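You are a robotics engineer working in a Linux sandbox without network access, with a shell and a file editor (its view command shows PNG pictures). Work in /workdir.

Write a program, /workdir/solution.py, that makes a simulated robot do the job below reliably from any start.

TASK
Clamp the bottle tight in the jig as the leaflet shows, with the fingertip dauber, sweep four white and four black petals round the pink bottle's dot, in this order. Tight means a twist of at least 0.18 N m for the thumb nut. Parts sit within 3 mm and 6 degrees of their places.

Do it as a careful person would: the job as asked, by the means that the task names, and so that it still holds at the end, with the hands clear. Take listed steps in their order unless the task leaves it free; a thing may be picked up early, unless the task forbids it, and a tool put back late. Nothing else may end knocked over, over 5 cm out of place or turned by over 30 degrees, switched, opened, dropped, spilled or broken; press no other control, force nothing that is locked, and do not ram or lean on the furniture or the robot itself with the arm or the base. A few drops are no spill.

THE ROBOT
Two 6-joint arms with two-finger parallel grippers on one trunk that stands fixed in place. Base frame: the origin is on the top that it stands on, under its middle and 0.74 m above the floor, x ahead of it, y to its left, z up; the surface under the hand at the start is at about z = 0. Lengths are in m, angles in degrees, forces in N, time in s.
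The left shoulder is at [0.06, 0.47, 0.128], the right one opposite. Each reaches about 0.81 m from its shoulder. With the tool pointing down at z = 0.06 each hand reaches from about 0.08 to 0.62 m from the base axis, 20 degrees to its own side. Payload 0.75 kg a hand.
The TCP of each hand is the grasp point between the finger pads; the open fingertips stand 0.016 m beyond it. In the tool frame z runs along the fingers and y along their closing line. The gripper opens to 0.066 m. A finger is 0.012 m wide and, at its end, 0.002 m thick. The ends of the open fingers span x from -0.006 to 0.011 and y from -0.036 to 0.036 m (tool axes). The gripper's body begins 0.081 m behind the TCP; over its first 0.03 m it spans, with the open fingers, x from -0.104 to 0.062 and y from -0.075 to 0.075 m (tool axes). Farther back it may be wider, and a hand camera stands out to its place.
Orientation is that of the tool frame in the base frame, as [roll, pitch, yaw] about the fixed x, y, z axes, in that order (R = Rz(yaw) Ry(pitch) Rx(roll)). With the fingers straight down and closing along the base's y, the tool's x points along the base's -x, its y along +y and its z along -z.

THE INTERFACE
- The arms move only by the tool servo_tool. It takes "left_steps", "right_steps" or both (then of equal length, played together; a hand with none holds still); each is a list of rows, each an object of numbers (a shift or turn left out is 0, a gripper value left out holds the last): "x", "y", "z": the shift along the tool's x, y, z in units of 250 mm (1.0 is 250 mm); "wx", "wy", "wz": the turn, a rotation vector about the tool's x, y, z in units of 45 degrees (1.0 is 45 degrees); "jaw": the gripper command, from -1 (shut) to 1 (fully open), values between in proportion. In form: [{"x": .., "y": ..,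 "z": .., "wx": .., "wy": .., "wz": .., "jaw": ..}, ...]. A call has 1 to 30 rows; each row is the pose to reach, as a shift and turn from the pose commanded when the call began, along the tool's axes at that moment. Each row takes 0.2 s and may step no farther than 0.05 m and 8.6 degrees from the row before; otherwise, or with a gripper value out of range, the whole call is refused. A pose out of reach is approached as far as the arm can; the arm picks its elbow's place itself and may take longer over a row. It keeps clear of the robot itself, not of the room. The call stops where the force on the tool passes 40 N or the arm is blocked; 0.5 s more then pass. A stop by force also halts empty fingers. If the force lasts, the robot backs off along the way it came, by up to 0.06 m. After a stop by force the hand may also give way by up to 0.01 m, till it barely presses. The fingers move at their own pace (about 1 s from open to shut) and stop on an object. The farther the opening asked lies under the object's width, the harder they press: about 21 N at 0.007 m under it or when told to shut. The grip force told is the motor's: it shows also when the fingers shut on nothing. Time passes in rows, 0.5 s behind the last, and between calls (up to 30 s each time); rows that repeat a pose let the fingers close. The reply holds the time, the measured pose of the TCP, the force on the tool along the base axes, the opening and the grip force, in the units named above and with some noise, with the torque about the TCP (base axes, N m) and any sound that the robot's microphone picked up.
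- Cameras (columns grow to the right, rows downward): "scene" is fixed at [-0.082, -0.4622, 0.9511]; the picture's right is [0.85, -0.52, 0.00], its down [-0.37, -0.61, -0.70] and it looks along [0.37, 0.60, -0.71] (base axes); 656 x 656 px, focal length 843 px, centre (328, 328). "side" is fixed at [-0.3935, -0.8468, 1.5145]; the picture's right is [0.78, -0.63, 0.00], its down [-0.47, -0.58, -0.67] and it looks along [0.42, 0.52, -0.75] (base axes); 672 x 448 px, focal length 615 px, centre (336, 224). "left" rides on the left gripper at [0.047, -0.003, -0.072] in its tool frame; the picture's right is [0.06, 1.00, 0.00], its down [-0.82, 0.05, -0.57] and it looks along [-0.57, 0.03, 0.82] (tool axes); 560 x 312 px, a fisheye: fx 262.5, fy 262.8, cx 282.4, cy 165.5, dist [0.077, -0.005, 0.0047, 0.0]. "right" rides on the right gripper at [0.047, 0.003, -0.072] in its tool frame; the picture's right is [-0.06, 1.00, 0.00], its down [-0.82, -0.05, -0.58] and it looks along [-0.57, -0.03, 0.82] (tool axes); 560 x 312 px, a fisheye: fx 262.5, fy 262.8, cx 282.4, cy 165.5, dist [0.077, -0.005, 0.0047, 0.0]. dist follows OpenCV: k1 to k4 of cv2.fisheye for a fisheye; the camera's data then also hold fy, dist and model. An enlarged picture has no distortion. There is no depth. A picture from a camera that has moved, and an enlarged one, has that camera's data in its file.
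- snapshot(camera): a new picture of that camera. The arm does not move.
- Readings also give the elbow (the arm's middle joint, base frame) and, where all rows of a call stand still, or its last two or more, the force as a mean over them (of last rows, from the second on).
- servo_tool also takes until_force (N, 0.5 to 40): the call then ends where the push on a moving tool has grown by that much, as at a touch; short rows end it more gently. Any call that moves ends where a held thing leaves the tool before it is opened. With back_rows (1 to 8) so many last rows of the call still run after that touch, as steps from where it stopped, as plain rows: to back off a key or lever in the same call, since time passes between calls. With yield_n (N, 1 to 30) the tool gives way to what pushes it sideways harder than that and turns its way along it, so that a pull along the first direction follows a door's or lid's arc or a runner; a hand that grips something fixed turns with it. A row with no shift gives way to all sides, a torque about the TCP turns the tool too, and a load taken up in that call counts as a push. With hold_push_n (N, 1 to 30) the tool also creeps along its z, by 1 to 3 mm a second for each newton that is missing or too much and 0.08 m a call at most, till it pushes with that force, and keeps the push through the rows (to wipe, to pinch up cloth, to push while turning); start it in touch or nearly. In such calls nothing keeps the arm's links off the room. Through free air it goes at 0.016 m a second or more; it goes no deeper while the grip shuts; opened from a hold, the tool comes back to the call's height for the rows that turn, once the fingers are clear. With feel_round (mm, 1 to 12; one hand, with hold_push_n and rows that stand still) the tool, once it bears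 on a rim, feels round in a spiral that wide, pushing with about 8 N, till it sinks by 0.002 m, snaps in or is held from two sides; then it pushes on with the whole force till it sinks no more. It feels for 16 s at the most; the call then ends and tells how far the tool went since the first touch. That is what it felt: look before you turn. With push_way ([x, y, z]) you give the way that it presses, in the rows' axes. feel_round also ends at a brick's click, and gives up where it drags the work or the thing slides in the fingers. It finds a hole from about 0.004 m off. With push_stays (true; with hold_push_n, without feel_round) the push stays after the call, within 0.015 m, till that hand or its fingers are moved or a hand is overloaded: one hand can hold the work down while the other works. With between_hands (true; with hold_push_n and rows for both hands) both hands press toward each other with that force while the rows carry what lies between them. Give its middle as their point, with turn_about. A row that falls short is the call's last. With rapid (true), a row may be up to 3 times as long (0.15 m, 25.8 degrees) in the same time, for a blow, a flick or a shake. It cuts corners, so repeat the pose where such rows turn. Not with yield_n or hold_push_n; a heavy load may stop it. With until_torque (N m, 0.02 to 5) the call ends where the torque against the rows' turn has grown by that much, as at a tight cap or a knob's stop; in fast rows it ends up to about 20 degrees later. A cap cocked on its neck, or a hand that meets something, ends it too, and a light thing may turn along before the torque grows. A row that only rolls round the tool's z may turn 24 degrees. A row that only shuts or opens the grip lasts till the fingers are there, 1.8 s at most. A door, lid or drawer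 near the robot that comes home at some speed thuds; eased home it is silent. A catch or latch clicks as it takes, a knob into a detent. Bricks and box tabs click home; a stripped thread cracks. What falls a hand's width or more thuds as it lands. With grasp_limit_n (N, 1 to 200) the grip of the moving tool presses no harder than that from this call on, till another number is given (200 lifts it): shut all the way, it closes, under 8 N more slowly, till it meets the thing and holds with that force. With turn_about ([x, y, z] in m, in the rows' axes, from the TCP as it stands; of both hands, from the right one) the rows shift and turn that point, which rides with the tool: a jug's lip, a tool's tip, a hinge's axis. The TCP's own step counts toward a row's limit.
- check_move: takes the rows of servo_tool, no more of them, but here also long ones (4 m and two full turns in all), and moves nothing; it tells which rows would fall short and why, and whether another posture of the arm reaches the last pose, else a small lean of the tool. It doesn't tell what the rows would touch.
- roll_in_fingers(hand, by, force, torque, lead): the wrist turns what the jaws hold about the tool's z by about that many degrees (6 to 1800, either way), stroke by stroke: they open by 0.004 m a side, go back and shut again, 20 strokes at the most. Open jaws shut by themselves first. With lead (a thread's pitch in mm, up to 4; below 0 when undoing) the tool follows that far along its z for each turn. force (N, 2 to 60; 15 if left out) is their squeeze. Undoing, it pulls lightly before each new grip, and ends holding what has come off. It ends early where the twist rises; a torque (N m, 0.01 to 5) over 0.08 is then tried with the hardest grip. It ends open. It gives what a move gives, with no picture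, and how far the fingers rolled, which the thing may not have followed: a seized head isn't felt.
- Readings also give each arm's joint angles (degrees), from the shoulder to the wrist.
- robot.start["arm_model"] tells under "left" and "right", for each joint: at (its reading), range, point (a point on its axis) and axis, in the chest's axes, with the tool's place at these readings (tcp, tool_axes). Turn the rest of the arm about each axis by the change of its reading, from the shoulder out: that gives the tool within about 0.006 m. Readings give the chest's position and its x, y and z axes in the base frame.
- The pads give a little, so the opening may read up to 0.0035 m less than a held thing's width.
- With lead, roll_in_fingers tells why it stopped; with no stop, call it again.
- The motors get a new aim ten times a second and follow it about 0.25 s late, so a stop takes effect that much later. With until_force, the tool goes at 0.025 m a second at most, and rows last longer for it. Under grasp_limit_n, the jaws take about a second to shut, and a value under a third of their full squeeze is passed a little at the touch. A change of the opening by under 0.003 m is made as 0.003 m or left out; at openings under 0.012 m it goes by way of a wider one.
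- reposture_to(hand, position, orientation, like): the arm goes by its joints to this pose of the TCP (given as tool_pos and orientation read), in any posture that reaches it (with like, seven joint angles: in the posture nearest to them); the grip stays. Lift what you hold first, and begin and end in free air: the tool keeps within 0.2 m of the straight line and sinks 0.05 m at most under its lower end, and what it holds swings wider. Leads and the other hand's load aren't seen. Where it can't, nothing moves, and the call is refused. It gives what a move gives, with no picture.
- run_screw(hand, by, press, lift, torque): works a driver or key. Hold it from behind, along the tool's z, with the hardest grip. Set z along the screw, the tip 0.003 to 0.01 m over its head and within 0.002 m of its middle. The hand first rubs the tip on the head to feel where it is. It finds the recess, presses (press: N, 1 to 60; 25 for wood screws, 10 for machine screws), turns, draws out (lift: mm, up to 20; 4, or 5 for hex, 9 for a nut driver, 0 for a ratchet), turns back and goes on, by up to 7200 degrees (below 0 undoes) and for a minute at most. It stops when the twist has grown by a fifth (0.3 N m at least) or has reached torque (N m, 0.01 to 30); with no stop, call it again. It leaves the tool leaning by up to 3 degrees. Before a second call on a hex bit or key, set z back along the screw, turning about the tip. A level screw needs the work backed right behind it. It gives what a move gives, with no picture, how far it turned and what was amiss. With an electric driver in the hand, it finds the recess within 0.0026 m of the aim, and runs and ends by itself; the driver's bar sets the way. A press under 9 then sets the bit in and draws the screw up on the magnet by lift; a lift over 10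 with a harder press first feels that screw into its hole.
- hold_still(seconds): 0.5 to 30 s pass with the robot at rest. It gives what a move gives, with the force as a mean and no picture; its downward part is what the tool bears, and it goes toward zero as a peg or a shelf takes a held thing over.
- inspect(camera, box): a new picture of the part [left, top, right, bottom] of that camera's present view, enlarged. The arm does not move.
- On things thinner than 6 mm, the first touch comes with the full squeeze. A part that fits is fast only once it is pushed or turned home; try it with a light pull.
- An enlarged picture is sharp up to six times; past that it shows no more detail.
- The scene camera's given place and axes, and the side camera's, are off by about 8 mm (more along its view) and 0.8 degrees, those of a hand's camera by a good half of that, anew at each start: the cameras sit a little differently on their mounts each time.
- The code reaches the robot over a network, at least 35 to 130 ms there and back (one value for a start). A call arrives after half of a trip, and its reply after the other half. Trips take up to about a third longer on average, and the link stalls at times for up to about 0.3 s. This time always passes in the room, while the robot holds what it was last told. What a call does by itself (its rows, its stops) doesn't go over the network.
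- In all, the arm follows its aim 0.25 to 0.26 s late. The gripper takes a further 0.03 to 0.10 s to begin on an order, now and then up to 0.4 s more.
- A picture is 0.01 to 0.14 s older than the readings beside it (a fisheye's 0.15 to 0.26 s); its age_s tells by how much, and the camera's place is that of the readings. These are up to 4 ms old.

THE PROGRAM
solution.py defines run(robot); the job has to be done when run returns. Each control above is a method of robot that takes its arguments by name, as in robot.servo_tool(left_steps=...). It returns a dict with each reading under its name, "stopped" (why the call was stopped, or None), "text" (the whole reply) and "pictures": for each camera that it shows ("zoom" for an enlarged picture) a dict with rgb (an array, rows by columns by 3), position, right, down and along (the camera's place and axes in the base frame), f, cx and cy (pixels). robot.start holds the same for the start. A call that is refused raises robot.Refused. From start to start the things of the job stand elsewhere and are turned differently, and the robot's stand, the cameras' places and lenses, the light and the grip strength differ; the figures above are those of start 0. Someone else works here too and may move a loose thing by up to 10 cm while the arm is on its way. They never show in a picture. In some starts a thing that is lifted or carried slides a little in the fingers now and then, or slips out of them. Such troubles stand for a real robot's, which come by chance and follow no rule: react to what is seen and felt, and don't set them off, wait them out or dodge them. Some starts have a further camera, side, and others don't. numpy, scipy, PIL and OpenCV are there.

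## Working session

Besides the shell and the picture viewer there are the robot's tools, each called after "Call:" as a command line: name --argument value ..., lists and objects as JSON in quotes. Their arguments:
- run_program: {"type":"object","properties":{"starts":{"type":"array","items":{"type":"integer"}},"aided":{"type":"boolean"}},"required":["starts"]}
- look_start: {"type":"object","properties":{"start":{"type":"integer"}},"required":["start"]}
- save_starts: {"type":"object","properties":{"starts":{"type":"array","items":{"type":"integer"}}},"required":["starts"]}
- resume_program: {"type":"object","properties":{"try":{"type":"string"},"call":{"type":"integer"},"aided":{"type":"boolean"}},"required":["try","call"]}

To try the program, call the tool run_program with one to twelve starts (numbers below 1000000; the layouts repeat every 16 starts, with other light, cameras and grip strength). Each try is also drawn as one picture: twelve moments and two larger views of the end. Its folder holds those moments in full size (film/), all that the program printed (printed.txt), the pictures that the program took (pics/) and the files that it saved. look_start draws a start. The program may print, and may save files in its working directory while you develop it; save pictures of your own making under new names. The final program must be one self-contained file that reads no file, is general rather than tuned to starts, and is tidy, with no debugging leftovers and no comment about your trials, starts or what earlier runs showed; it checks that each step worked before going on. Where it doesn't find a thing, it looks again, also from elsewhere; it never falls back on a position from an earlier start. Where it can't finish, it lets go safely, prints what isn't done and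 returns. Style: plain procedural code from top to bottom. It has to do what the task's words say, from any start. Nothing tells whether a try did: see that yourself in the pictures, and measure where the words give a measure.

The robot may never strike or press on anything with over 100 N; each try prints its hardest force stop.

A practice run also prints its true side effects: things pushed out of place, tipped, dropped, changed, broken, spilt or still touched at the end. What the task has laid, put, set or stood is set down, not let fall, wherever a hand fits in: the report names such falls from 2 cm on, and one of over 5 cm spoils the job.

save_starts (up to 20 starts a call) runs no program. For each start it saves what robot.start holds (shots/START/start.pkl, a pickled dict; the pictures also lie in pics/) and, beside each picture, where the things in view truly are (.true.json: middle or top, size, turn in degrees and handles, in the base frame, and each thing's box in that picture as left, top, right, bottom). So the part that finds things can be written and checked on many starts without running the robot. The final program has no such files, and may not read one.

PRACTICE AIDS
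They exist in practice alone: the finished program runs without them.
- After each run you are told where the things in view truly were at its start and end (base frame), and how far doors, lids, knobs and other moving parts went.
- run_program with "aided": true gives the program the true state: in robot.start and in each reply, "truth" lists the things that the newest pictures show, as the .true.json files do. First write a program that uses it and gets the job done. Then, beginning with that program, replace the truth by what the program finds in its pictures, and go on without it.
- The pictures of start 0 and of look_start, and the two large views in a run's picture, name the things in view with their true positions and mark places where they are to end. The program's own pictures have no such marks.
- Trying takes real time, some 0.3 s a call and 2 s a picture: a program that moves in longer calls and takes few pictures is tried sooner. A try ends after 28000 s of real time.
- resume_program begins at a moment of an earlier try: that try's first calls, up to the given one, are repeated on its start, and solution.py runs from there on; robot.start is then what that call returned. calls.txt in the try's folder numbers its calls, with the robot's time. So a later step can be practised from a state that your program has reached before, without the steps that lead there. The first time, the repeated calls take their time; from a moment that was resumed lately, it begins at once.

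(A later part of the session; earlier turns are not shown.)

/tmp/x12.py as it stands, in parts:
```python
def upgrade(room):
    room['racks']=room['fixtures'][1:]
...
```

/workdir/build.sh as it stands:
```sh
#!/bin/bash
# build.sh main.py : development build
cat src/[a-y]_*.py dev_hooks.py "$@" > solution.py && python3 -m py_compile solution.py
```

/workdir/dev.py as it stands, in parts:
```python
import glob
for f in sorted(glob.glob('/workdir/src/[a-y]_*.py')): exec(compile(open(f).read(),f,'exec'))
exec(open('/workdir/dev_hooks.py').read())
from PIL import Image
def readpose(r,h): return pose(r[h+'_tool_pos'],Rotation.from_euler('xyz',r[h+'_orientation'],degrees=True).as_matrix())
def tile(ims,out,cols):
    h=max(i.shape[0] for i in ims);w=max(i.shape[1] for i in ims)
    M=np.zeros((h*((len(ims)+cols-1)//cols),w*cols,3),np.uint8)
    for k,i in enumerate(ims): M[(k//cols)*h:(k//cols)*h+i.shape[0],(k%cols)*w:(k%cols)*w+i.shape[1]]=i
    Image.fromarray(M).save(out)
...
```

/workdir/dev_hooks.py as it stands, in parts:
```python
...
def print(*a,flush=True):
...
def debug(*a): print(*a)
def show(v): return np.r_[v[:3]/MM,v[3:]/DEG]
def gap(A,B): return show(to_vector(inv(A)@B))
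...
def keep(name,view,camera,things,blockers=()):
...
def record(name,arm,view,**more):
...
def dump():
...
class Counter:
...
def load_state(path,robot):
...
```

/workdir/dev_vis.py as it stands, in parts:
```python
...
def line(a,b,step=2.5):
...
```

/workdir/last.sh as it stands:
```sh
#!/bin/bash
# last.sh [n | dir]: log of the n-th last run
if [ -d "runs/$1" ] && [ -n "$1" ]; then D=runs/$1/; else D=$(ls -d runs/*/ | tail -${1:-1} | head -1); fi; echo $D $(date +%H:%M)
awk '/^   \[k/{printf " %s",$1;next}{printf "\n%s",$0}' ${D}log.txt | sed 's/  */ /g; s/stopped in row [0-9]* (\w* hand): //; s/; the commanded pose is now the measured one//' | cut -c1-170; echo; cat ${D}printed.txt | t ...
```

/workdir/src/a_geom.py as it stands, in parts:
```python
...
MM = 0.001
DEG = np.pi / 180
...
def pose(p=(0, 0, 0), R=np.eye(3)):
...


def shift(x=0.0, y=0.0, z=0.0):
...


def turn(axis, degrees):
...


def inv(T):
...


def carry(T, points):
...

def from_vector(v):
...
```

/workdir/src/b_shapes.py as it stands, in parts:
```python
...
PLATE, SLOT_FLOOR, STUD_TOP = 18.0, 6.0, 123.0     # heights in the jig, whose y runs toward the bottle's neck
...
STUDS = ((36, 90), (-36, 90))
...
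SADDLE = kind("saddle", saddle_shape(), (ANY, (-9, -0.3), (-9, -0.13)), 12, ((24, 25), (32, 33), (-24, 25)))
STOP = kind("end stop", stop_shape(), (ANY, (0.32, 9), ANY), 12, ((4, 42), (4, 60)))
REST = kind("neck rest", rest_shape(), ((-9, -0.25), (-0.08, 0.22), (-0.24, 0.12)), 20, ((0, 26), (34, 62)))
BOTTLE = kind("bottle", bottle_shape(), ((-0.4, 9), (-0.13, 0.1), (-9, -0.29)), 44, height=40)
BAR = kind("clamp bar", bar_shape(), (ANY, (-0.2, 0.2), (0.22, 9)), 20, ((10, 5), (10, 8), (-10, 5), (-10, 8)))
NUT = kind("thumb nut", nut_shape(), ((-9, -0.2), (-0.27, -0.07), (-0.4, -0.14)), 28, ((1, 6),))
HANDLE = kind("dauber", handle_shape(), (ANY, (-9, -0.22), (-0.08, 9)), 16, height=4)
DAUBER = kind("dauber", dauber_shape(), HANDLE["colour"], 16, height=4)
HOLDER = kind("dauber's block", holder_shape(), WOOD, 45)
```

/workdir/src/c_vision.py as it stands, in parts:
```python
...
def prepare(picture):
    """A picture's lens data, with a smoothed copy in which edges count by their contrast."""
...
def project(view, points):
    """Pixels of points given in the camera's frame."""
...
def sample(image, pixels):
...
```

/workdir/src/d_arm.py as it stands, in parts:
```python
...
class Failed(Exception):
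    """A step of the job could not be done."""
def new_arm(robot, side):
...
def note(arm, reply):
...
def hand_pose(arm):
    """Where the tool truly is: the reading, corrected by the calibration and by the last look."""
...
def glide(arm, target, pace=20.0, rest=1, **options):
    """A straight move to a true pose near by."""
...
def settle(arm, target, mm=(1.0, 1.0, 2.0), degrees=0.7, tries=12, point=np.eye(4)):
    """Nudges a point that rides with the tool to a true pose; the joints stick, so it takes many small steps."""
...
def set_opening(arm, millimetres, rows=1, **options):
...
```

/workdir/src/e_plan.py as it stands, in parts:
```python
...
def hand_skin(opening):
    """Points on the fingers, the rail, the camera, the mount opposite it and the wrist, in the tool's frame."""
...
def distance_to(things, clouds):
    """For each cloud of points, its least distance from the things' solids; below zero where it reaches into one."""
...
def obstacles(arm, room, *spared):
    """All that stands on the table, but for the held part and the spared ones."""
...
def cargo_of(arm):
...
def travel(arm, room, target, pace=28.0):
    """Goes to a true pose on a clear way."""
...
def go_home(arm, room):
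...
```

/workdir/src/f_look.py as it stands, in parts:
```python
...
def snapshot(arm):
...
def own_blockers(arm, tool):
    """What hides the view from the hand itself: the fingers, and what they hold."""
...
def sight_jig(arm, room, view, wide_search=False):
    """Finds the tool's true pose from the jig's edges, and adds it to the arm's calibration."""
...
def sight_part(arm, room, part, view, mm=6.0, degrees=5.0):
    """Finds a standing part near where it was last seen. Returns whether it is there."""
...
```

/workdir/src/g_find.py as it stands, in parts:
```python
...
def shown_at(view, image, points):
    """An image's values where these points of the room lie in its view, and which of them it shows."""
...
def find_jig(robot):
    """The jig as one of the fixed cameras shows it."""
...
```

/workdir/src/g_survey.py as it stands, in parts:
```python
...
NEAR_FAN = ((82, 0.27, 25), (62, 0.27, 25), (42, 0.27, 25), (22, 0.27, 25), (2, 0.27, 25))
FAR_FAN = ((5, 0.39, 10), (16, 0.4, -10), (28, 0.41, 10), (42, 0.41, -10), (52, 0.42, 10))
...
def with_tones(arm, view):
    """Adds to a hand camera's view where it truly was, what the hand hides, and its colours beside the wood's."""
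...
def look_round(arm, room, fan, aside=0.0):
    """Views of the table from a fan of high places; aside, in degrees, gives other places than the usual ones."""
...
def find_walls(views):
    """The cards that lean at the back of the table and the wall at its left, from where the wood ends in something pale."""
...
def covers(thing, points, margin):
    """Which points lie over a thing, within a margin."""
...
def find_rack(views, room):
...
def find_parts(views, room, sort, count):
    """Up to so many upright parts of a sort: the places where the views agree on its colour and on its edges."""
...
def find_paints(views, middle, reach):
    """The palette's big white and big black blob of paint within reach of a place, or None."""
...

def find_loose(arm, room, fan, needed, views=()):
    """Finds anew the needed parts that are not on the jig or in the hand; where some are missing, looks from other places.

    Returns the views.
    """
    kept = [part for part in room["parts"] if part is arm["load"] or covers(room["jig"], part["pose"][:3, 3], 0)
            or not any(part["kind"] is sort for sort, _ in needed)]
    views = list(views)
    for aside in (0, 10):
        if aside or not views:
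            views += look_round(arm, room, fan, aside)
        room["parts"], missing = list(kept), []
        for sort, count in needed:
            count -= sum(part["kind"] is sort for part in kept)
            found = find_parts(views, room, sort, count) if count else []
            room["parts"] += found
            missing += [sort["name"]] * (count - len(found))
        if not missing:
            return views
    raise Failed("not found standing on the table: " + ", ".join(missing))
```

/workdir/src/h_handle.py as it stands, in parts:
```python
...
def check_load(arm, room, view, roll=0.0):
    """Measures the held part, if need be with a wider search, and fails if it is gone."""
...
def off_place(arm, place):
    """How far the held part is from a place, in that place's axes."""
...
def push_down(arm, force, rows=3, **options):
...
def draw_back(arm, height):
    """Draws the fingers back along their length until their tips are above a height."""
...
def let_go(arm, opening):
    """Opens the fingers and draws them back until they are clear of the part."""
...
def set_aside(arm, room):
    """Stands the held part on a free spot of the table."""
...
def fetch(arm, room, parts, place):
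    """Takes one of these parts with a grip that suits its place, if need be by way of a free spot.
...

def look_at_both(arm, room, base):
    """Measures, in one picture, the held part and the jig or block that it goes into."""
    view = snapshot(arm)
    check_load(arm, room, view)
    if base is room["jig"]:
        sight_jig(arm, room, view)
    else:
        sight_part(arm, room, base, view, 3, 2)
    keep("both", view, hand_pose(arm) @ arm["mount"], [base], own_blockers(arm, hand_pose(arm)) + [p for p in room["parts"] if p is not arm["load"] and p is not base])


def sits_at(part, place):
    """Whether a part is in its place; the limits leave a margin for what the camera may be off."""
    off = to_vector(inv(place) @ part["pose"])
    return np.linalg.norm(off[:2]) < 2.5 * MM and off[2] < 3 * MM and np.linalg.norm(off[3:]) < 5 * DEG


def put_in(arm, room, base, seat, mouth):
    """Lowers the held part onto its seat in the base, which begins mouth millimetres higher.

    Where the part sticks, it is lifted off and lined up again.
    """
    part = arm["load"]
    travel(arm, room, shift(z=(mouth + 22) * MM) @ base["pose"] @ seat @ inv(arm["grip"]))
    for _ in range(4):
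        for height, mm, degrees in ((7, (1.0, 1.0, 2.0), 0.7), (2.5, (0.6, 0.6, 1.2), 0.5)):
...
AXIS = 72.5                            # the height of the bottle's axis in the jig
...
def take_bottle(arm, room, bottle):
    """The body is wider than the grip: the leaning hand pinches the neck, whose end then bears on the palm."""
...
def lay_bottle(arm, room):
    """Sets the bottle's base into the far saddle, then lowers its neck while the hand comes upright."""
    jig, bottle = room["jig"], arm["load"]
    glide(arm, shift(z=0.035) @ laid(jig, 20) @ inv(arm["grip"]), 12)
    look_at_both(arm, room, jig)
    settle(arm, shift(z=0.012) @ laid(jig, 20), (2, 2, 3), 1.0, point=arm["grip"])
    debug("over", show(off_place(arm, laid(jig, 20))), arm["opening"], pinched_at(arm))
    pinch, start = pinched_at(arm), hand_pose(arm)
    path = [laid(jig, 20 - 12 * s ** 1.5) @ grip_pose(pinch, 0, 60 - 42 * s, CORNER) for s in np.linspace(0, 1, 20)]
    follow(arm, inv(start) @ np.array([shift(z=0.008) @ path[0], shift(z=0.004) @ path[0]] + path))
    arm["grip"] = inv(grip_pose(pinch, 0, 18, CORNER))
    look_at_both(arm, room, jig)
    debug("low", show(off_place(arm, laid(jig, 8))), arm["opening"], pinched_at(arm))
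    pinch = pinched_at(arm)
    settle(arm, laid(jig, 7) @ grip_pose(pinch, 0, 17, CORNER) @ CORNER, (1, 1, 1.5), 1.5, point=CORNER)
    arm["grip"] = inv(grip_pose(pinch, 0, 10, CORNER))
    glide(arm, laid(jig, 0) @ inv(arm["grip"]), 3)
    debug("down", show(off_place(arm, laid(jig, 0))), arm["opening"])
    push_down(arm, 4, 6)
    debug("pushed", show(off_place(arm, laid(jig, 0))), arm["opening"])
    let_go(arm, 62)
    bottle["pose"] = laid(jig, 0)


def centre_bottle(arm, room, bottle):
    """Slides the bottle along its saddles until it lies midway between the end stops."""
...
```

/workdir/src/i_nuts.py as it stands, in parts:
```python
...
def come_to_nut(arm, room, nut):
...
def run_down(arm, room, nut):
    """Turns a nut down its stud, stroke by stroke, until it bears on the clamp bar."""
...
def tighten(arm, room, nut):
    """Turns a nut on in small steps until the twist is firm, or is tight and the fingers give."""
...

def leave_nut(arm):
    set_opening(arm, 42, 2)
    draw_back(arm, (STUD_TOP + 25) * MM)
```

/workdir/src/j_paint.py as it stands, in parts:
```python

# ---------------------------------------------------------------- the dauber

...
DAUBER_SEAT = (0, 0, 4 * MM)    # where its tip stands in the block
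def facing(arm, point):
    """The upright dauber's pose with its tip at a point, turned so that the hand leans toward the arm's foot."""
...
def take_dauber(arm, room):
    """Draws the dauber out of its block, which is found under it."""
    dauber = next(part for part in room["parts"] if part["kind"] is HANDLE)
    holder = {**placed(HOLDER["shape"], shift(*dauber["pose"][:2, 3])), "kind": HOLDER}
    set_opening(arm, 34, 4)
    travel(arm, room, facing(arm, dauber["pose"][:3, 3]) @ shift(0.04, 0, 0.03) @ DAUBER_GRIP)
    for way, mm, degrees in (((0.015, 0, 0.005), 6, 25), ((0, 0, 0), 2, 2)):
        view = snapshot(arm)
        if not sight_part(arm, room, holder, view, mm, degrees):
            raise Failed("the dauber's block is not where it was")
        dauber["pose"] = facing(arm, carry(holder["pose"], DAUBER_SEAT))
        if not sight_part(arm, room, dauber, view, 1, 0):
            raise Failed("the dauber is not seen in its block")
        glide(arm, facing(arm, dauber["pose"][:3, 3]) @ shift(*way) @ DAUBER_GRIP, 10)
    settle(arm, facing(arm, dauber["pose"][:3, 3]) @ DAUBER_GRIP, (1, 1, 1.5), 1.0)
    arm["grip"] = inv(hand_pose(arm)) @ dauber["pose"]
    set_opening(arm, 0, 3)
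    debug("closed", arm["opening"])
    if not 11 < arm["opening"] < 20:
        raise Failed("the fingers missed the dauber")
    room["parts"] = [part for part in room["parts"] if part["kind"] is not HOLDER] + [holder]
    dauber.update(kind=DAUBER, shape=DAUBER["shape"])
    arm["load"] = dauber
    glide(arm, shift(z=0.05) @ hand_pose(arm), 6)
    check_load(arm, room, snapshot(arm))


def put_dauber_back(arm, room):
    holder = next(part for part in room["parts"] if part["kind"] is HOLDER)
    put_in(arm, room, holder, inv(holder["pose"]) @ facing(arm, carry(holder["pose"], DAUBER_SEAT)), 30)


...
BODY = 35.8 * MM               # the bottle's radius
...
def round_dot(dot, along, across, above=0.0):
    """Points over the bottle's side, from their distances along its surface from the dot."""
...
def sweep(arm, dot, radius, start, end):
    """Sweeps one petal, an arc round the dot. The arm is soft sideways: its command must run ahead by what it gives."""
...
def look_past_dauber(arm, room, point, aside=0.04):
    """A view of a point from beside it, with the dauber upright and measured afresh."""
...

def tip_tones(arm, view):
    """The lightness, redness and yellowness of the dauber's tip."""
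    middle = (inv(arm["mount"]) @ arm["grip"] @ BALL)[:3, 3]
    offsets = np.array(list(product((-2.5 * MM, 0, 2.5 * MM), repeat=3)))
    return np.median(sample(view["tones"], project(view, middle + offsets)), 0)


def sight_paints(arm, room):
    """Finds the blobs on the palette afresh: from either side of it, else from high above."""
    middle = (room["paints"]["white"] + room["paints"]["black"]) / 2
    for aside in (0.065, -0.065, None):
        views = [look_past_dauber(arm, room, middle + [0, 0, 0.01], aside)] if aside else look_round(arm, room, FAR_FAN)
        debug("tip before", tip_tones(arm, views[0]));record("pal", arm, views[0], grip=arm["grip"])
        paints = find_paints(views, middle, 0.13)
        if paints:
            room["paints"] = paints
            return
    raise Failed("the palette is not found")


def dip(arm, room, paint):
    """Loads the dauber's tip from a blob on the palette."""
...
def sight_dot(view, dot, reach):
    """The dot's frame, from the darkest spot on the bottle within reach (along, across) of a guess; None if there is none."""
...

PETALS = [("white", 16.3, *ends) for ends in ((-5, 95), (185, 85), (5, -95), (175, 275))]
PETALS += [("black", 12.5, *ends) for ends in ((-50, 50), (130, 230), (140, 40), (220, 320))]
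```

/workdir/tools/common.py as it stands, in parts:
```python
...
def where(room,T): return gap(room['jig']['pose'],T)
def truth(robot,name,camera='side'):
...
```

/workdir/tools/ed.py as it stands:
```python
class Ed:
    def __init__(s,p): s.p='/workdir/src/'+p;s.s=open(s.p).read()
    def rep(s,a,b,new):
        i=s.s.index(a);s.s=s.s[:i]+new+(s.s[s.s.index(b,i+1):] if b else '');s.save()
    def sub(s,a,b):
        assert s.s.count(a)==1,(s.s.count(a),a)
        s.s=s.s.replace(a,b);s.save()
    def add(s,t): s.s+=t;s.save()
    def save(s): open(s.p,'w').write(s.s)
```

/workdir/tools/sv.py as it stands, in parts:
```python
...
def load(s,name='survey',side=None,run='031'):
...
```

View /tmp/m.png

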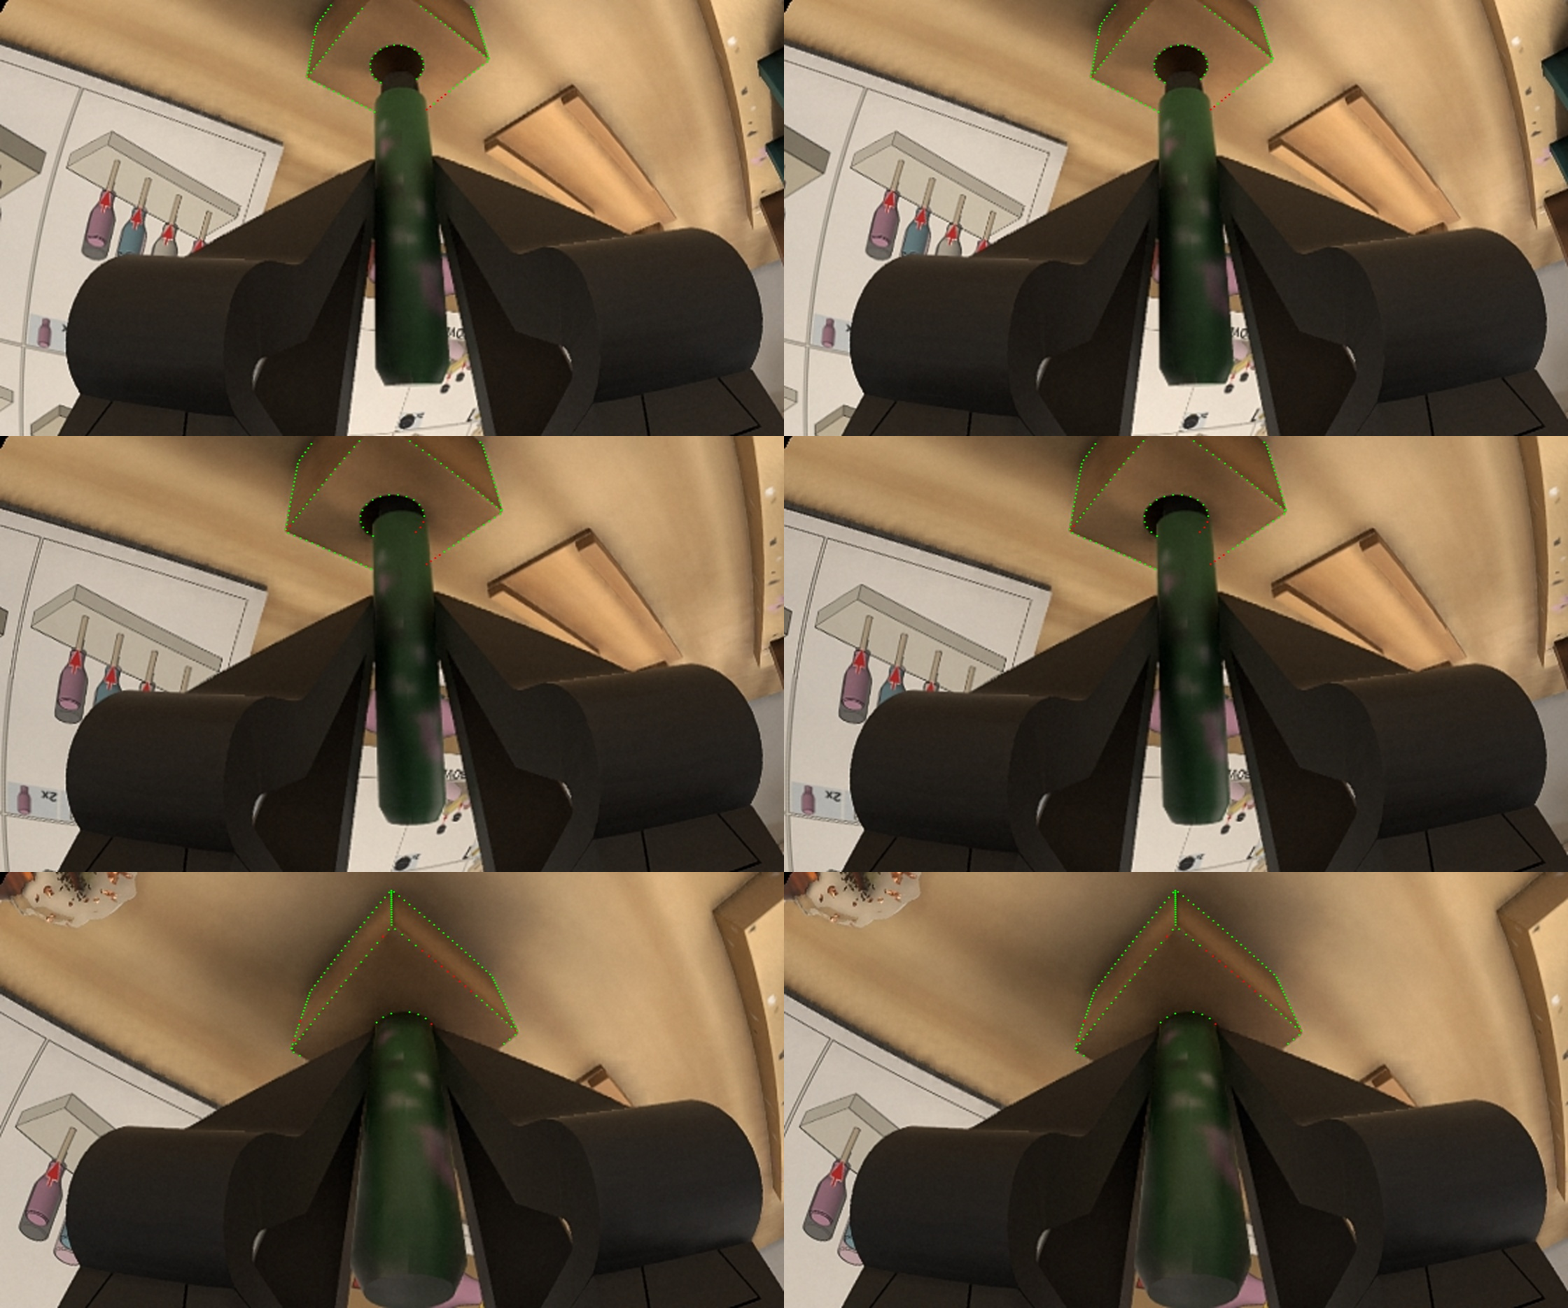

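```bash
cd /workdir; cat > /tmp/p2.py <<'E'
exec(open('/workdir/tools/sv.py').read())
R=pickle.load(open('/workdir/runs/033_start0/records.pkl','rb'))
def V(r):
    v=prepare(r['view']);v['r']=r
    arm=dict(T=r['tool'],mount=r['mount'],opening=r['opening'],load=dict(shape=DAUBER['shape']),grip=r['grip'])
    return arm,with_tones(arm,v)
def tip(arm,view):
    spots=np.array(list(product((2.5*MM,4*MM),(-2*MM,0,2*MM),(2*MM,3*MM))))
    px=project(view,carry(inv(arm['mount'])@arm['grip'],spots))
    return np.median(sample(view['tones'],px),0),px
ims=[];prev=None;k=0
for r in R:
    if r['name'] in('w','pal'):
        arm,v=V(r);t,px=tip(arm,v)
        out=''
        if r['name']=='w':
            paint,rad,a0,a1=PETALS[k//2]
            ang=np.linspace(a0,a1,7)*DEG
            pts=round_dot(r['dot'],rad*MM*np.cos(ang),rad*MM*np.sin(ang))
            tones,shown=shown_at(v,v['tones'],pts)
            if k%2: out=f"{paint} {a0} dL {tones[:,0]-prev[:,0]} dRed {tones[:,1]-prev[:,1]} {shown.all()}"
            prev=tones;k+=1
        print(r['name'],t,out)
        c=px.mean(0).astype(int);im=cv2.resize(v['rgb'][max(c[1]-25,0):c[1]+25,c[0]-25:c[0]+25],None,fx=4,fy=4,interpolation=cv2.INTER_CUBIC)
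        for p in px: cv2.circle(im,tuple(((p-c+25+.5)*4).astype(int)),1,(255,0,0))
        ims.append(im)
tile(ims,'/tmp/m.png',6)
E
python3 /tmp/p2.py
```

```text
pal [-0.15 -0.06  0.03] 
w [ 0.09 -0.13 -0.23] 
w [ 0.02 -0.12 -0.19] white -5 dL [0.28 0.26 0.24 0.23 0.23 0.24 0.24] dRed [-0.15 -0.16 -0.17 -0.17 -0.16 -0.16 -0.16] True
pal [ 0.08 -0.12 -0.18] 
w [ 0.09 -0.13 -0.23] 
w [ 0.05 -0.12 -0.2 ] white 185 dL [0.3  0.3  0.29 0.23 0.12 0.04 0.01] dRed [-0.13 -0.13 -0.14 -0.12 -0.06 -0.02  0.02] True
pal [ 0.1  -0.13 -0.2 ] 
w [ 0.09 -0.13 -0.23] 
w [ 0.05 -0.11 -0.2 ] white 5 dL [0.02 0.05 0.26 0.22 0.14 0.21 0.23] dRed [-0.01 -0.04 -0.14 -0.12 -0.1  -0.12 -0.13] True
pal [ 0.11 -0.13 -0.2 ] 
w [ 0.09 -0.13 -0.23] 
w [ 0.08 -0.12 -0.22] white 175 dL [ 0.02  0.01  0.14  0.2   0.13  0.05 -0.02] dRed [ 0.01  0.   -0.08 -0.11 -0.07 -0.03 -0.  ] True
pal [ 0.13 -0.13 -0.21] 
w [-0.89 -0.11 -0.14] 
w [-0.73 -0.09 -0.11] black -50 dL [ 0.01 -0.04 -0.12 -0.18 -0.09  0.03  0.04] dRed [-0.    0.   -0.   -0.   -0.   -0.01 -0.01] True
pal [-0.68 -0.09 -0.09] 
w [-0.88 -0.11 -0.14] 
w [-0.74 -0.09 -0.11] black 130 dL [-0.09 -0.22 -0.36 -0.37 -0.39 -0.29 -0.16] dRed [ 0.01  0.01 -0.    0.    0.01  0.01  0.01] True
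pal [-0.7  -0.09 -0.09] 
w [-0.89 -0.11 -0.14] 
w [-0.73 -0.1  -0.1 ] black 140 dL [-0.17 -0.48 -0.39 -0.43 -0.32 -0.27 -0.15] dRed [ 0.   -0.05 -0.01  0.01  0.01 -0.02 -0.02] True
pal [-0.7  -0.09 -0.09] 
w [-0.88 -0.11 -0.14] 
w [-0.87 -0.12 -0.15] black 220 dL [-0.33 -0.34 -0.32 -0.43 -0.41 -0.45 -0.08] dRed [-0.05 -0.02 -0.01 -0.01 -0.02 -0.05 -0.02] True
```

View /tmp/m.png

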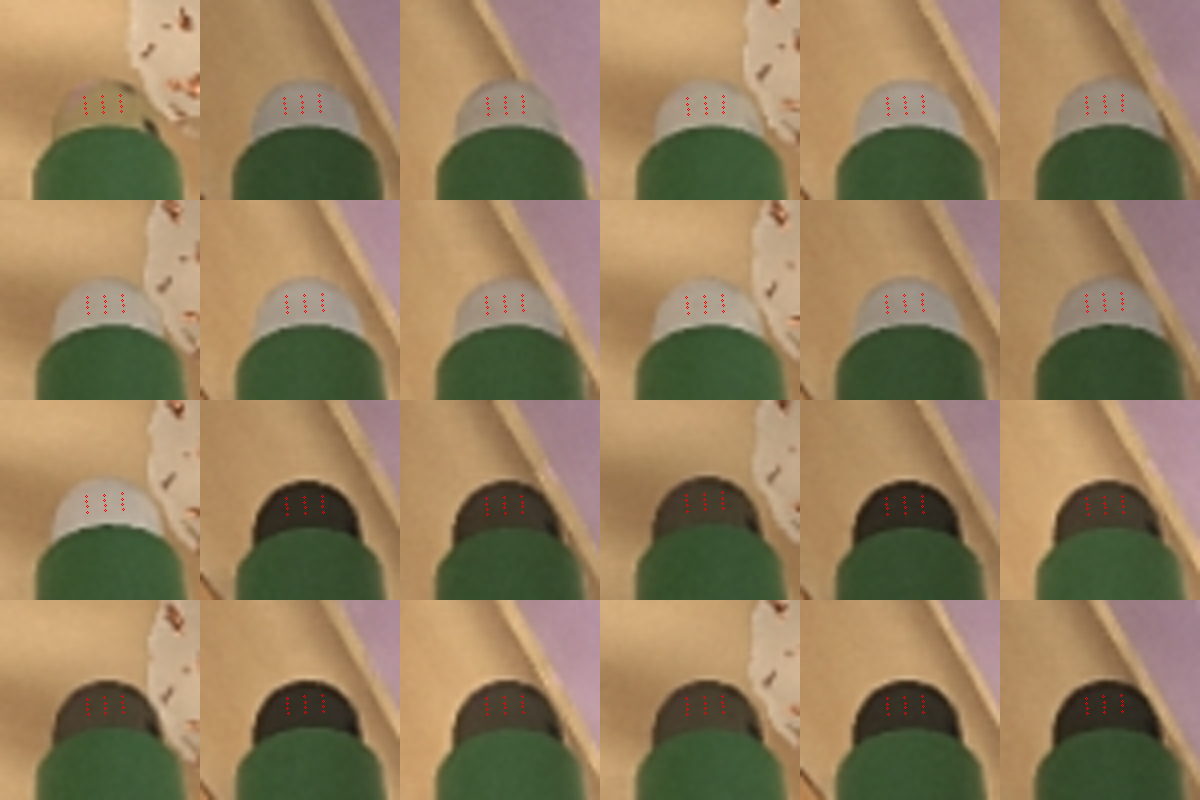

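```bash
cd /workdir; cat > /tmp/e.py <<'E'
exec(open('/workdir/tools/ed.py').read())
e=Ed('j_paint.py')
e.sub('''    dauber = next(part for part in room["parts"] if part["kind"] is HANDLE)
''','''    dauber = loose(room, HANDLE)[0]
''')
e.sub('''    room["parts"] = [part for part in room["parts"] if part["kind"] is not HOLDER] + [holder]
''','''    room["parts"] = [part for part in room["parts"] if part["kind"] is not HOLDER] + [holder]
''')
e.rep('def put_dauber_back','# ------','''def ease_down(arm, place):
    """Lowers the held part to a place in small steps that also mend its line. Returns False where it lags behind."""
    planned = off_place(arm, place)[2]
    for _ in range(70):
        off = off_place(arm, place)
        debug("   ease", show(off), planned / MM)
        if off[2] < 1.5 * MM or off[2] - planned > 7 * MM:
            break
        down = 1.8 * MM if np.linalg.norm(off[:2]) < 0.9 * MM else 0.4 * MM
        planned -= down
        glide(arm, place @ from_vector(off * [0.5, 0.5, 1, 0.6, 0.6, 0.6] - [0, 0, down, 0, 0, 0]) @ inv(arm["grip"]), rest=0)
    return off_place(arm, place)[2] < 6 * MM


def put_dauber_back(arm, room):
    """Stands the dauber in its block, without pushing: the fit is close and the block is light."""
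    if not arm["load"]:
        take_dauber(arm, room)
    dauber, holder = arm["load"], loose(room, HOLDER)[0]
    travel(arm, room, shift(z=0.055) @ facing(arm, carry(holder["pose"], DAUBER_SEAT)) @ inv(arm["grip"]))
    for height, mm in ((42, 6), (35, 2)):
        view = snapshot(arm)
        check_load(arm, room, view)
        if not sight_part(arm, room, holder, view, mm, mm):
            raise Failed("the dauber's block is not where it was")
        place = facing(arm, carry(holder["pose"], DAUBER_SEAT))
        settle(arm, shift(z=height * MM) @ place, (0.8, 0.8, 2), 0.7, point=arm["grip"])
    if not ease_down(arm, place):
        raise Failed("the dauber does not go into its block")
    let_go(arm, 34)
    dauber.update(kind=HANDLE, shape=HANDLE["shape"], pose=place)
    look_at_seated(arm, room, dauber)
    if np.linalg.norm(dauber["pose"][:3, 3] - place[:3, 3]) > 7 * MM:
        raise Failed("the dauber does not stand in its block")


''')
e.rep('def tip_tones','def sight_paints','''def tip_paint(arm, view):
    """The paint that shows on the dauber's tip, or None."""
    spots = np.array(list(product((2.5, 4), (-2, 0, 2), (2, 3)))) * MM
    light, _, yellow = np.median(sample(view["tones"], project(view, carry(inv(arm["mount"]) @ arm["grip"], spots))), 0)
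    debug("tip", light, yellow)
    return "black" if light < -0.52 else "white" if yellow < -0.1 else None


''')
e.sub('''        debug("tip before", tip_tones(arm, views[0]));record("pal", arm, views[0], grip=arm["grip"])
        paints = find_paints(views, middle, 0.13)
        if paints:
            room["paints"] = paints
            return
''','''        record("pal", arm, views[0], grip=arm["grip"])
        paints = find_paints(views, middle, 0.13)
        if paints:
            room["paints"] = paints
            return
''')
e.rep('PETALS = [',None,'''def find_dot(arm, room):
    """Finds the dot on the bottle's upper side, from either side of it."""
    guess = room["jig"]["pose"] @ shift(0, -0.055, AXIS * MM + BODY) @ turn("z", 90)
    for aside in (0.04, -0.04):
        room["dot"] = sight_dot(look_past_dauber(arm, room, guess[:3, 3], aside), guess, (0.03, 0.022))
        if room["dot"] is not None:
            debug("DOT", where(room, room["dot"]))
            return
    raise Failed("the bottle's dot is not found")


def paint_petal(arm, room, paint, radius, start, end):
    """Dips the dauber and sweeps a petal, and sees that the tip has taken the paint and that the petal shows."""
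    if not arm["load"]:
        take_dauber(arm, room)
    if room["dot"] is None:
        find_dot(arm, room)
    dip(arm, room, paint)
    dot = room["dot"]
    before = look_past_dauber(arm, room, dot[:3, 3])
    record("w", arm, before, dot=dot, grip=arm["grip"])
    if tip_paint(arm, before) != paint:
        raise Failed("the dauber has not taken the %s paint" % paint)
    seen = sight_dot(before, dot, (0.006, 0.006)) if paint == "white" else None
    if seen is not None and np.linalg.norm(seen[:3, 3] - dot[:3, 3]) > 2.5 * MM:
        dot = room["dot"] = seen
    glide(arm, facing(arm, dot[:3, 3]) @ shift(0.02, 0, 0.03) @ inv(arm["grip"]))
    sweep(arm, dot, radius * MM, start, end)
    after = look_past_dauber(arm, room, dot[:3, 3])
    record("w", arm, after, dot=dot, grip=arm["grip"])
    angles = np.linspace(start, end, 9)[3:6] * DEG
    middle = round_dot(dot, radius * MM * np.cos(angles), radius * MM * np.sin(angles))[None]
    light, red, _ = (shown_at(after, after["tones"], middle)[0] - shown_at(before, before["tones"], middle)[0]).mean((0, 1))
    debug("petal change", light, red)
    if red > -0.025 if paint == "white" else light > -0.04:
        raise Failed("a %s petal does not show on the bottle" % paint)
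''')

e=Ed('g_survey.py')
e.rep('def find_loose',None,'''def find_loose(arm, room, fan, needed, views=()):
    """Finds anew the needed parts that are not on the jig; where some are missing, looks from other places too.

    Returns the views.
    """
    kept = [part for part in room["parts"] if part is arm["load"] or covers(room["jig"], part["pose"][:3, 3], 0)
            or not any(part["kind"] is sort for sort, _ in needed)]
    views = list(views)
    for aside in (0, 10):
        if aside or not views:
            views += look_round(arm, room, fan, aside)
        room["parts"], missing = list(kept), 0
        for sort, count in needed:
            count -= sum(part["kind"] is sort for part in kept)
            found = find_parts(views, room, sort, count) if count else []
            room["parts"] += found
            missing += count - len(found)
        if not missing:
            break
    return views


def loose(room, sort):
    """The parts of a sort that are not yet fitted."""
    parts = [part for part in room["parts"] if part["kind"] is sort and not part.get("fitted")]
    if not parts:
        raise Failed("the %s is not found" % sort["name"])
    return parts


def forget(room, part):
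    room["parts"] = [other for other in room["parts"] if other is not part]
''')

e=Ed('h_handle.py')
e.rep('def look_at_both','def sits_at','''def look_at_both(arm, room):
    """Measures the held part and the jig in one picture."""
    view = snapshot(arm)
    check_load(arm, room, view)
    sight_jig(arm, room, view)
    keep("both", view, hand_pose(arm) @ arm["mount"], [room["jig"]], own_blockers(arm, hand_pose(arm)) + [p for p in room["parts"] if p is not arm["load"]])


def look_at_seated(arm, room, part):
    """Measures a part that the hand has just let go of, if need be from higher up."""
    for mm in (2, 4, 8):
        view = snapshot(arm)
        sight_jig(arm, room, view)
        if sight_part(arm, room, part, view, mm, mm):
            return
        glide(arm, shift(z=0.02) @ hand_pose(arm))
    forget(room, part)
    raise Failed("the %s is not seen in its place" % part["kind"]["name"])


''')
e.rep('def put_in','# ------','''def put_in(arm, room, place, mouth):
    """Lowers the held part into its place in the jig, whose slot or stud begins mouth millimetres higher.

    Where the part sticks, it is lifted off and lined up again.
    """
    part = arm["load"]
    travel(arm, room, shift(z=(mouth + 22) * MM) @ place @ inv(arm["grip"]))
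    for _ in range(3):
        for height, mm, degrees in ((7, (1.0, 1.0, 2.0), 0.7), (2.5, (0.6, 0.6, 1.2), 0.5)):
            look_at_both(arm, room)
            ok = settle(arm, shift(z=(mouth + height) * MM) @ place, mm, degrees, point=arm["grip"])
            debug("lined up", ok, show(off_place(arm, place)))
        push_down(arm, 6, feel_round=3)
        debug("felt", show(off_place(arm, place)))
        for _ in range(4):
            before = off_place(arm, place)[2]
            push_down(arm, 7, 15 if before > 0.01 else 5)
            if before - off_place(arm, place)[2] < 1.5 * MM:
                break
            debug("pushed", show(off_place(arm, place)))
        look_at_both(arm, room)
        debug("seen", show(off_place(arm, place)))
        if off_place(arm, place)[2] < 3 * MM:
            let_go(arm, part["kind"]["width"] + 12)
            part["pose"] = place
            return
        glide(arm, shift(z=(mouth + 22) * MM - off_place(arm, place)[2]) @ hand_pose(arm), 6)
    raise Failed("the %s does not go into its place" % part["kind"]["name"])


def fit_part(arm, room, sort, seat, mouth):
    """Fetches a part of a sort, puts it on its seat in the jig and sees that it sits there. Returns the part."""
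    place = room["jig"]["pose"] @ pose(np.array(seat) * MM)
    place = place @ fetch(arm, room, loose(room, sort), place)
    part = arm["load"]
    put_in(arm, room, place, mouth)
    look_at_seated(arm, room, part)
    debug("SEATED", sort["name"], gap(place, part["pose"]))
    if not sits_at(part, place):
        raise Failed("the %s does not sit right" % sort["name"])
    part["fitted"] = True
    return part


''')
e.s=e.s.replace('look_at_both(arm, room, jig)','look_at_both(arm, room)');e.save()
e.add('''

def fit_bottle(arm, room):
    """Lays the bottle into the saddles and the neck rest, unless it lies there already, and centres it."""
    bottle = loose(room, BOTTLE)[0]
    if not arm["load"] and not covers(room["jig"], bottle["pose"][:3, 3], 0):
        take_bottle(arm, room, bottle)
    if arm["load"]:
        lay_bottle(arm, room)
    centre_bottle(arm, room, bottle)
    bottle["fitted"] = True
''')

e=Ed('i_nuts.py')
e.rep('def leave_nut',None,'''def fasten(arm, room, nut):
    """Runs a nut down its stud, unless it is down already, and tightens it."""
    come_to_nut(arm, room, nut)
    if not nut.get("down"):
        run_down(arm, room, nut)
        nut["down"] = True
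    tighten(arm, room, nut)
    set_opening(arm, 42, 2)
    draw_back(arm, (STUD_TOP + 25) * MM)
''')
E
python3 /tmp/e.py
cat > src/k_main.py <<'E'

# ---------------------------------------------------------------- the job

# For each arm: where it looks from, and what it looks for.
DUTIES = {"left": (NEAR_FAN + FAR_FAN[::-1], ((BOTTLE, 1), (STOP, 2), (SADDLE, 2), (REST, 1), (BAR, 1), (NUT, 2))),
          "right": (FAR_FAN, ((HANDLE, 1),))}
# Petals: the paint, the distance from the dot in mm, and the angles at which the arc starts and ends.
PETALS = [("white", 16.3, *ends) for ends in ((-5, 95), (185, 85), (5, -95), (175, 275))]
PETALS += [("black", 12.5, *ends) for ends in ((-50, 50), (130, 230), (140, 40), (220, 320))]


def get_clear(arm, room):
    """After a failed step: finds out whether the hand still holds its part, and draws it away from the work."""
    note(arm, arm["robot"].hold_still(seconds=1.0))
    if arm["load"] and arm["opening"] < arm["load"]["kind"]["width"] - 5:
        forget(room, arm["load"])
        arm["load"] = None
    if not arm["load"]:
        set_opening(arm, max(arm["opening"] + 10, 30), 3)
        if hand_pose(arm)[2, 3] < 0.17:
            glide(arm, hand_pose(arm) @ shift(z=-0.03), 8)
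    for _ in range(7):
        points = carry(hand_pose(arm), cargo_of(arm) if arm["load"] else hand_skin(round(arm["opening"])))
        if points[:, 2].min() > (0.04 if arm["load"] else 0.11) and distance_to(obstacles(arm, room), points[None])[0] > 0.008:
            break
        glide(arm, shift(z=0.02) @ hand_pose(arm), 8, rest=0)


def persist(arm, room, step, *arguments):
    """Does a step; where it fails, gets clear, looks over the table again and starts it anew."""
    for attempt in range(5):
        try:
            if attempt:
                get_clear(arm, room)
                if not arm["load"] and room["walls"]:
                    find_loose(arm, room, *DUTIES[arm["side"]])
            mark(step, arguments, attempt)
            return step(arm, room, *arguments)
        except Failed as failure:
            print("Trouble:", failure)
            trouble = failure
    raise trouble


def put_down(arm, room):
    """Ends an arm's work safely: stands whatever it holds on the table, and goes home."""
    get_clear(arm, room)
    if arm["load"]:
        if arm["load"]["kind"] is DAUBER:
            put_dauber_back(arm, room)
        elif arm["load"]["kind"] is BOTTLE:
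            lay_bottle(arm, room)
        else:
            set_aside(arm, room)
    go_home(arm, room)


def survey(left, right, room):
    """Calibrates both arms on the jig, and finds the walls, the rack and the loose parts."""
    persist(right, room, calibrate_on_jig)
    views = persist(right, room, look_round, DUTIES["right"][0])
    persist(right, room, go_home)
    persist(left, room, calibrate_on_jig)
    left_views = persist(left, room, look_round, DUTIES["left"][0])
    room["walls"] = find_walls(left_views + views)
    room["racks"] = find_rack(left_views, room)
    persist(left, room, find_loose, *DUTIES["left"], left_views)


def find_tools(arm, room):
    """Finds the dauber and the paints on the palette."""
    views = find_loose(arm, room, *DUTIES["right"])
    room["paints"] = find_paints(views, arm["foot"] + [0.35, 0.2, 0], 0.35)
    if not room["paints"]:
        room["paints"] = find_paints(look_round(arm, room, FAR_FAN, -10), arm["foot"] + [0.35, 0.2, 0], 0.35)
    if not room["paints"]:
        raise Failed("the palette is not found")


def run(robot):
    robot = Counter(robot)
    left, right = new_arm(robot, "left"), new_arm(robot, "right")
    room = {"jig": None, "racks": [], "parts": [], "walls": [], "paints": None, "dot": None}
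    STATE.update(robot=robot, left=left, right=right, room=room)
    to_do = ["saddles", "end stops", "neck rest", "bottle", "clamp bar", "thumb nuts", "white petals", "black petals",
             "dauber back in its block"]
    arm = None
    try:
        room["jig"] = find_jig(robot)
        survey(left, right, room)
        arm = left
        for y in (-105, -15):
            persist(arm, room, fit_part, SADDLE, (0, y, SLOT_FLOOR), 12)
        to_do.remove("saddles")
        for y in (-154, 154):
            persist(arm, room, fit_part, STOP, (0, y, SLOT_FLOOR), 12)
        to_do.remove("end stops")
        persist(arm, room, fit_part, REST, (0, 90, PLATE), 105)
        to_do.remove("neck rest")
        persist(arm, room, fit_bottle)
        to_do.remove("bottle")
        persist(arm, room, fit_part, BAR, (0, 90, 92), 31)
        to_do.remove("clamp bar")
        nuts = []
        for x, y in STUDS[::-1]:
            nuts.append(persist(arm, room, fit_part, NUT, (x, y, 113), 10))
            persist(arm, room, fasten, nuts[-1])
        persist(arm, room, fasten, nuts[0])
        to_do.remove("thumb nuts")
        persist(arm, room, go_home)

        arm = right
        persist(arm, room, find_tools)
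        for paint in ("white", "black"):
            for petal in PETALS:
                if petal[0] == paint:
                    persist(arm, room, paint_petal, *petal)
            to_do.remove(paint + " petals")
        persist(arm, room, put_dauber_back)
        to_do.remove("dauber back in its block")
        persist(arm, room, go_home)
        print("The bottle is clamped and the petals are painted.")
    except Failed as failure:
        print("Stopped: %s. Not done: %s." % (failure, ", ".join(to_do) or "going home"))
        for _ in range(3 if arm else 0):
            try:
                put_down(arm, room)
                break
            except Failed as further:
                print("Trouble:", further)
    finally:
        finish(robot)
E
cat >> dev_hooks.py <<'E'
STATE={}
def mark(step,arguments,attempt):
    robot=STATE['robot'];k=STATE['k']=STATE.get('k',0)+1
    name=step.__name__+''.join(' '+(a['name'] if isinstance(a,dict) and 'name' in a else str(a) if isinstance(a,(str,int,float)) or (isinstance(a,tuple) and not isinstance(a[0],tuple)) else '') for a in arguments)
    print('=====',k,name,'attempt',attempt,'call',robot.n,'t',max(STATE[s]['reply']['t'] for s in('left','right')))
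    def strip(o): return {k:(None if k in('robot','reply') else v) for k,v in o.items()}
    pickle.dump({'n':robot.n,'left':strip(STATE['left']),'right':strip(STATE['right']),'room':STATE['room']},open('state_%02d.pkl'%k,'wb'))
def finish(robot):
    print('===== END call',robot.n,'t',max(STATE[s]['reply']['t'] for s in('left','right')));dump()
def resume(robot,path):
    robot=Counter(robot);st=pickle.load(open(path,'rb'))
    kinds={(k['name'],len(k['skin'])):k for k in(SADDLE,STOP,REST,BOTTLE,BAR,NUT,HOLDER,HANDLE,DAUBER)}
    robot.n=st['n']
    for s in('left','right'): st[s]['robot']=robot
    reply=robot.hold_still(seconds=0.5)
    for s in('left','right'): note(st[s],reply)
    for p in st['room']['parts']:
        p['kind']=kinds[p['kind']['name'],len(p['kind']['skin'])];p['shape']=p['kind']['shape']
    STATE.update(robot=robot,left=st['left'],right=st['right'],room=st['room'])
    return robot,st['left'],st['right'],st['room']
E
cat > /tmp/x13.py <<'E'
def run(robot):
    robot=Counter(robot)
    st=load_state('/workdir/runs/023_start0/state_paint.pkl',robot);arm,room=st['right'],st['room'];upgrade(room)
    STATE.update(robot=robot,left=st['left'],right=arm,room=room);room['dot']=None
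    try:
        persist(arm,room,find_tools)
        for k in(0,4):
            persist(arm,room,paint_petal,*PETALS[k])
            persist(arm,room,put_dauber_back);truth(robot,'dauber')
        for k in range(2):
            persist(arm,room,put_dauber_back);truth(robot,'dauber')
        go_home(arm,room)
    except Failed as e: print('FAILED',e)
    finally: dump()
E
./build.sh tools/common.py /tmp/x13.py
```

```text
(no output)
```

Call:
resume_program --try "023_start0" --call 612 --aided true

```text
start 0: the program crashed; ended at 991 s after 2 calls; force stops 0; side effects: none; picture: runs/034_start0/film.png
truly, at the start (base frame, m): bottle saddle middle [0.499, 0.213, 0.023], turned 6.0 degrees; end stop middle [0.43, 0.485, 0.043], turned -90.0 degrees; bottle saddle middle [0.304, 0.399, 0.023], turned 152.0 degrees; end stop middle [0.43, 0.385, 0.043], turned -90.0 degrees; neck rest middle [0.177, 0.31, 0.037], turned -140.0 degrees; clamp bar middle [0.203, 0.471, 0.007], turned 158.0 degrees; pink bottle middle [0.43, 0.1, 0.04], turned 0.0 degrees; thumb nut middle [0.361, 0.246, 0.009], turned -58.0 degrees; thumb nut middle [0.463, 0.581, 0.009], turned -14.0 degrees; fingertip dauber middle [0.432, -0.125, 0.05], turned -90.0 degrees; drying rack middle [0.28, -0.285, 0.014], turned -90.0 degrees; resin palette middle [0.445, -0.273, 0.008], turned 82.0 degrees; drying rack leaflet middle [0.624, -0.335, 0.133], turned -90.0 degrees
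truly, at the end (base frame, m): bottle saddle middle [0.275, 0.005, 0.029], turned 90.0 degrees; end stop middle [0.275, -0.045, 0.045], turned -90.0 degrees; bottle saddle middle [0.275, 0.095, 0.029], turned 90.0 degrees; end stop middle [0.275, 0.264, 0.045], turned -90.0 degrees; neck rest middle [0.274, 0.2, 0.055], turned -91.0 degrees; clamp bar middle [0.276, 0.2, 0.099], turned 90.0 degrees; pink bottle middle [0.275, 0.112, 0.073], turned 0.0 degrees; thumb nut middle [0.239, 0.2, 0.115], turned -119.0 degrees; thumb nut middle [0.311, 0.2, 0.115], turned 12.0 degrees; fingertip dauber middle [0.432, -0.125, 0.05], turned -90.0 degrees; drying rack middle [0.28, -0.285, 0.014], turned -90.0 degrees; resin palette middle [0.445, -0.273, 0.008], turned 82.0 degrees; drying rack leaflet middle [0.624, -0.335, 0.133], turned -90.0 degrees
Traceback (most recent call last):
  File "solution.py", line 2176, in run
    st=load_state('/workdir/runs/023_start0/state_paint.pkl',robot);arm,room=st['right'],st['room'];upgrade(room)
                                                                                                    ^^^^^^^
NameError: name 'upgrade' is not defined
```

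```bash
cd /workdir; ./last.sh | grep -v "^ r \|^ down\|^leads\|^load match\|^jig match" | cut -c1-200 | head -150
```

```text
runs/034_start0/ 00:44

Traceback (most recent call last):
  File "solution.py", line 2176, in run
    st=load_state('/workdir/runs/023_start0/state_paint.pkl',robot);arm,room=st['right'],st['room'];upgrade(room)
                                                                                                    ^^^^^^^
NameError: name 'upgrade' is not definedawk: fatal: cannot open file `runs/034_start0/log.txt' for reading: No such file or directory
```

```bash
cd /workdir; sed -i "s/;upgrade(room)/;room['racks']=room['fixtures'][1:]/" /tmp/x13.py; ./build.sh tools/common.py /tmp/x13.py; python3 -m pyflakes solution.py 2>&1 | head
```

```text
python3.13: No module named pyflakes
```

Call:
resume_program --try "023_start0" --call 612 --aided true

```text
start 0: the program ran to its end; ended at 1269 s after 214 calls; force stops 0; side effects: none; picture: runs/035_start0/film.png
truly, at the start (base frame, m): bottle saddle middle [0.499, 0.213, 0.023], turned 6.0 degrees; end stop middle [0.43, 0.485, 0.043], turned -90.0 degrees; bottle saddle middle [0.304, 0.399, 0.023], turned 152.0 degrees; end stop middle [0.43, 0.385, 0.043], turned -90.0 degrees; neck rest middle [0.177, 0.31, 0.037], turned -140.0 degrees; clamp bar middle [0.203, 0.471, 0.007], turned 158.0 degrees; pink bottle middle [0.43, 0.1, 0.04], turned 0.0 degrees; thumb nut middle [0.361, 0.246, 0.009], turned -58.0 degrees; thumb nut middle [0.463, 0.581, 0.009], turned -14.0 degrees; fingertip dauber middle [0.432, -0.125, 0.05], turned -90.0 degrees; drying rack middle [0.28, -0.285, 0.014], turned -90.0 degrees; resin palette middle [0.445, -0.273, 0.008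], turned 82.0 degrees; drying rack leaflet middle [0.624, -0.335, 0.133], turned -90.0 degrees
truly, at the end (base frame, m): bottle saddle middle [0.275, 0.005, 0.029], turned 90.0 degrees; end stop middle [0.275, -0.045, 0.045], turned -90.0 degrees; bottle saddle middle [0.275, 0.095, 0.029], turned 90.0 degrees; end stop middle [0.275, 0.264, 0.045], turned -90.0 degrees; neck rest middle [0.274, 0.2, 0.055], turned -91.0 degrees; clamp bar middle [0.276, 0.2, 0.099], turned 90.0 degrees; pink bottle middle [0.275, 0.112, 0.073], turned 0.0 degrees; thumb nut middle [0.239, 0.2, 0.115], turned -119.0 degrees; thumb nut middle [0.311, 0.2, 0.115], turned 12.0 degrees; fingertip dauber middle [0.432, -0.123, 0.05], turned -90.0 degrees; resin palette middle [0.446, -0.273, 0.008], turned 83.0 degrees; drying rack middle [0.28, -0.285, 0.014], turned -90.0 degrees; drying rack leaflet middle [0.624, -0.335, 0.133], turned -90.0 degrees; jig leaflet middle [0.629, 0.128, 0.133], turned -89.0 degrees
```

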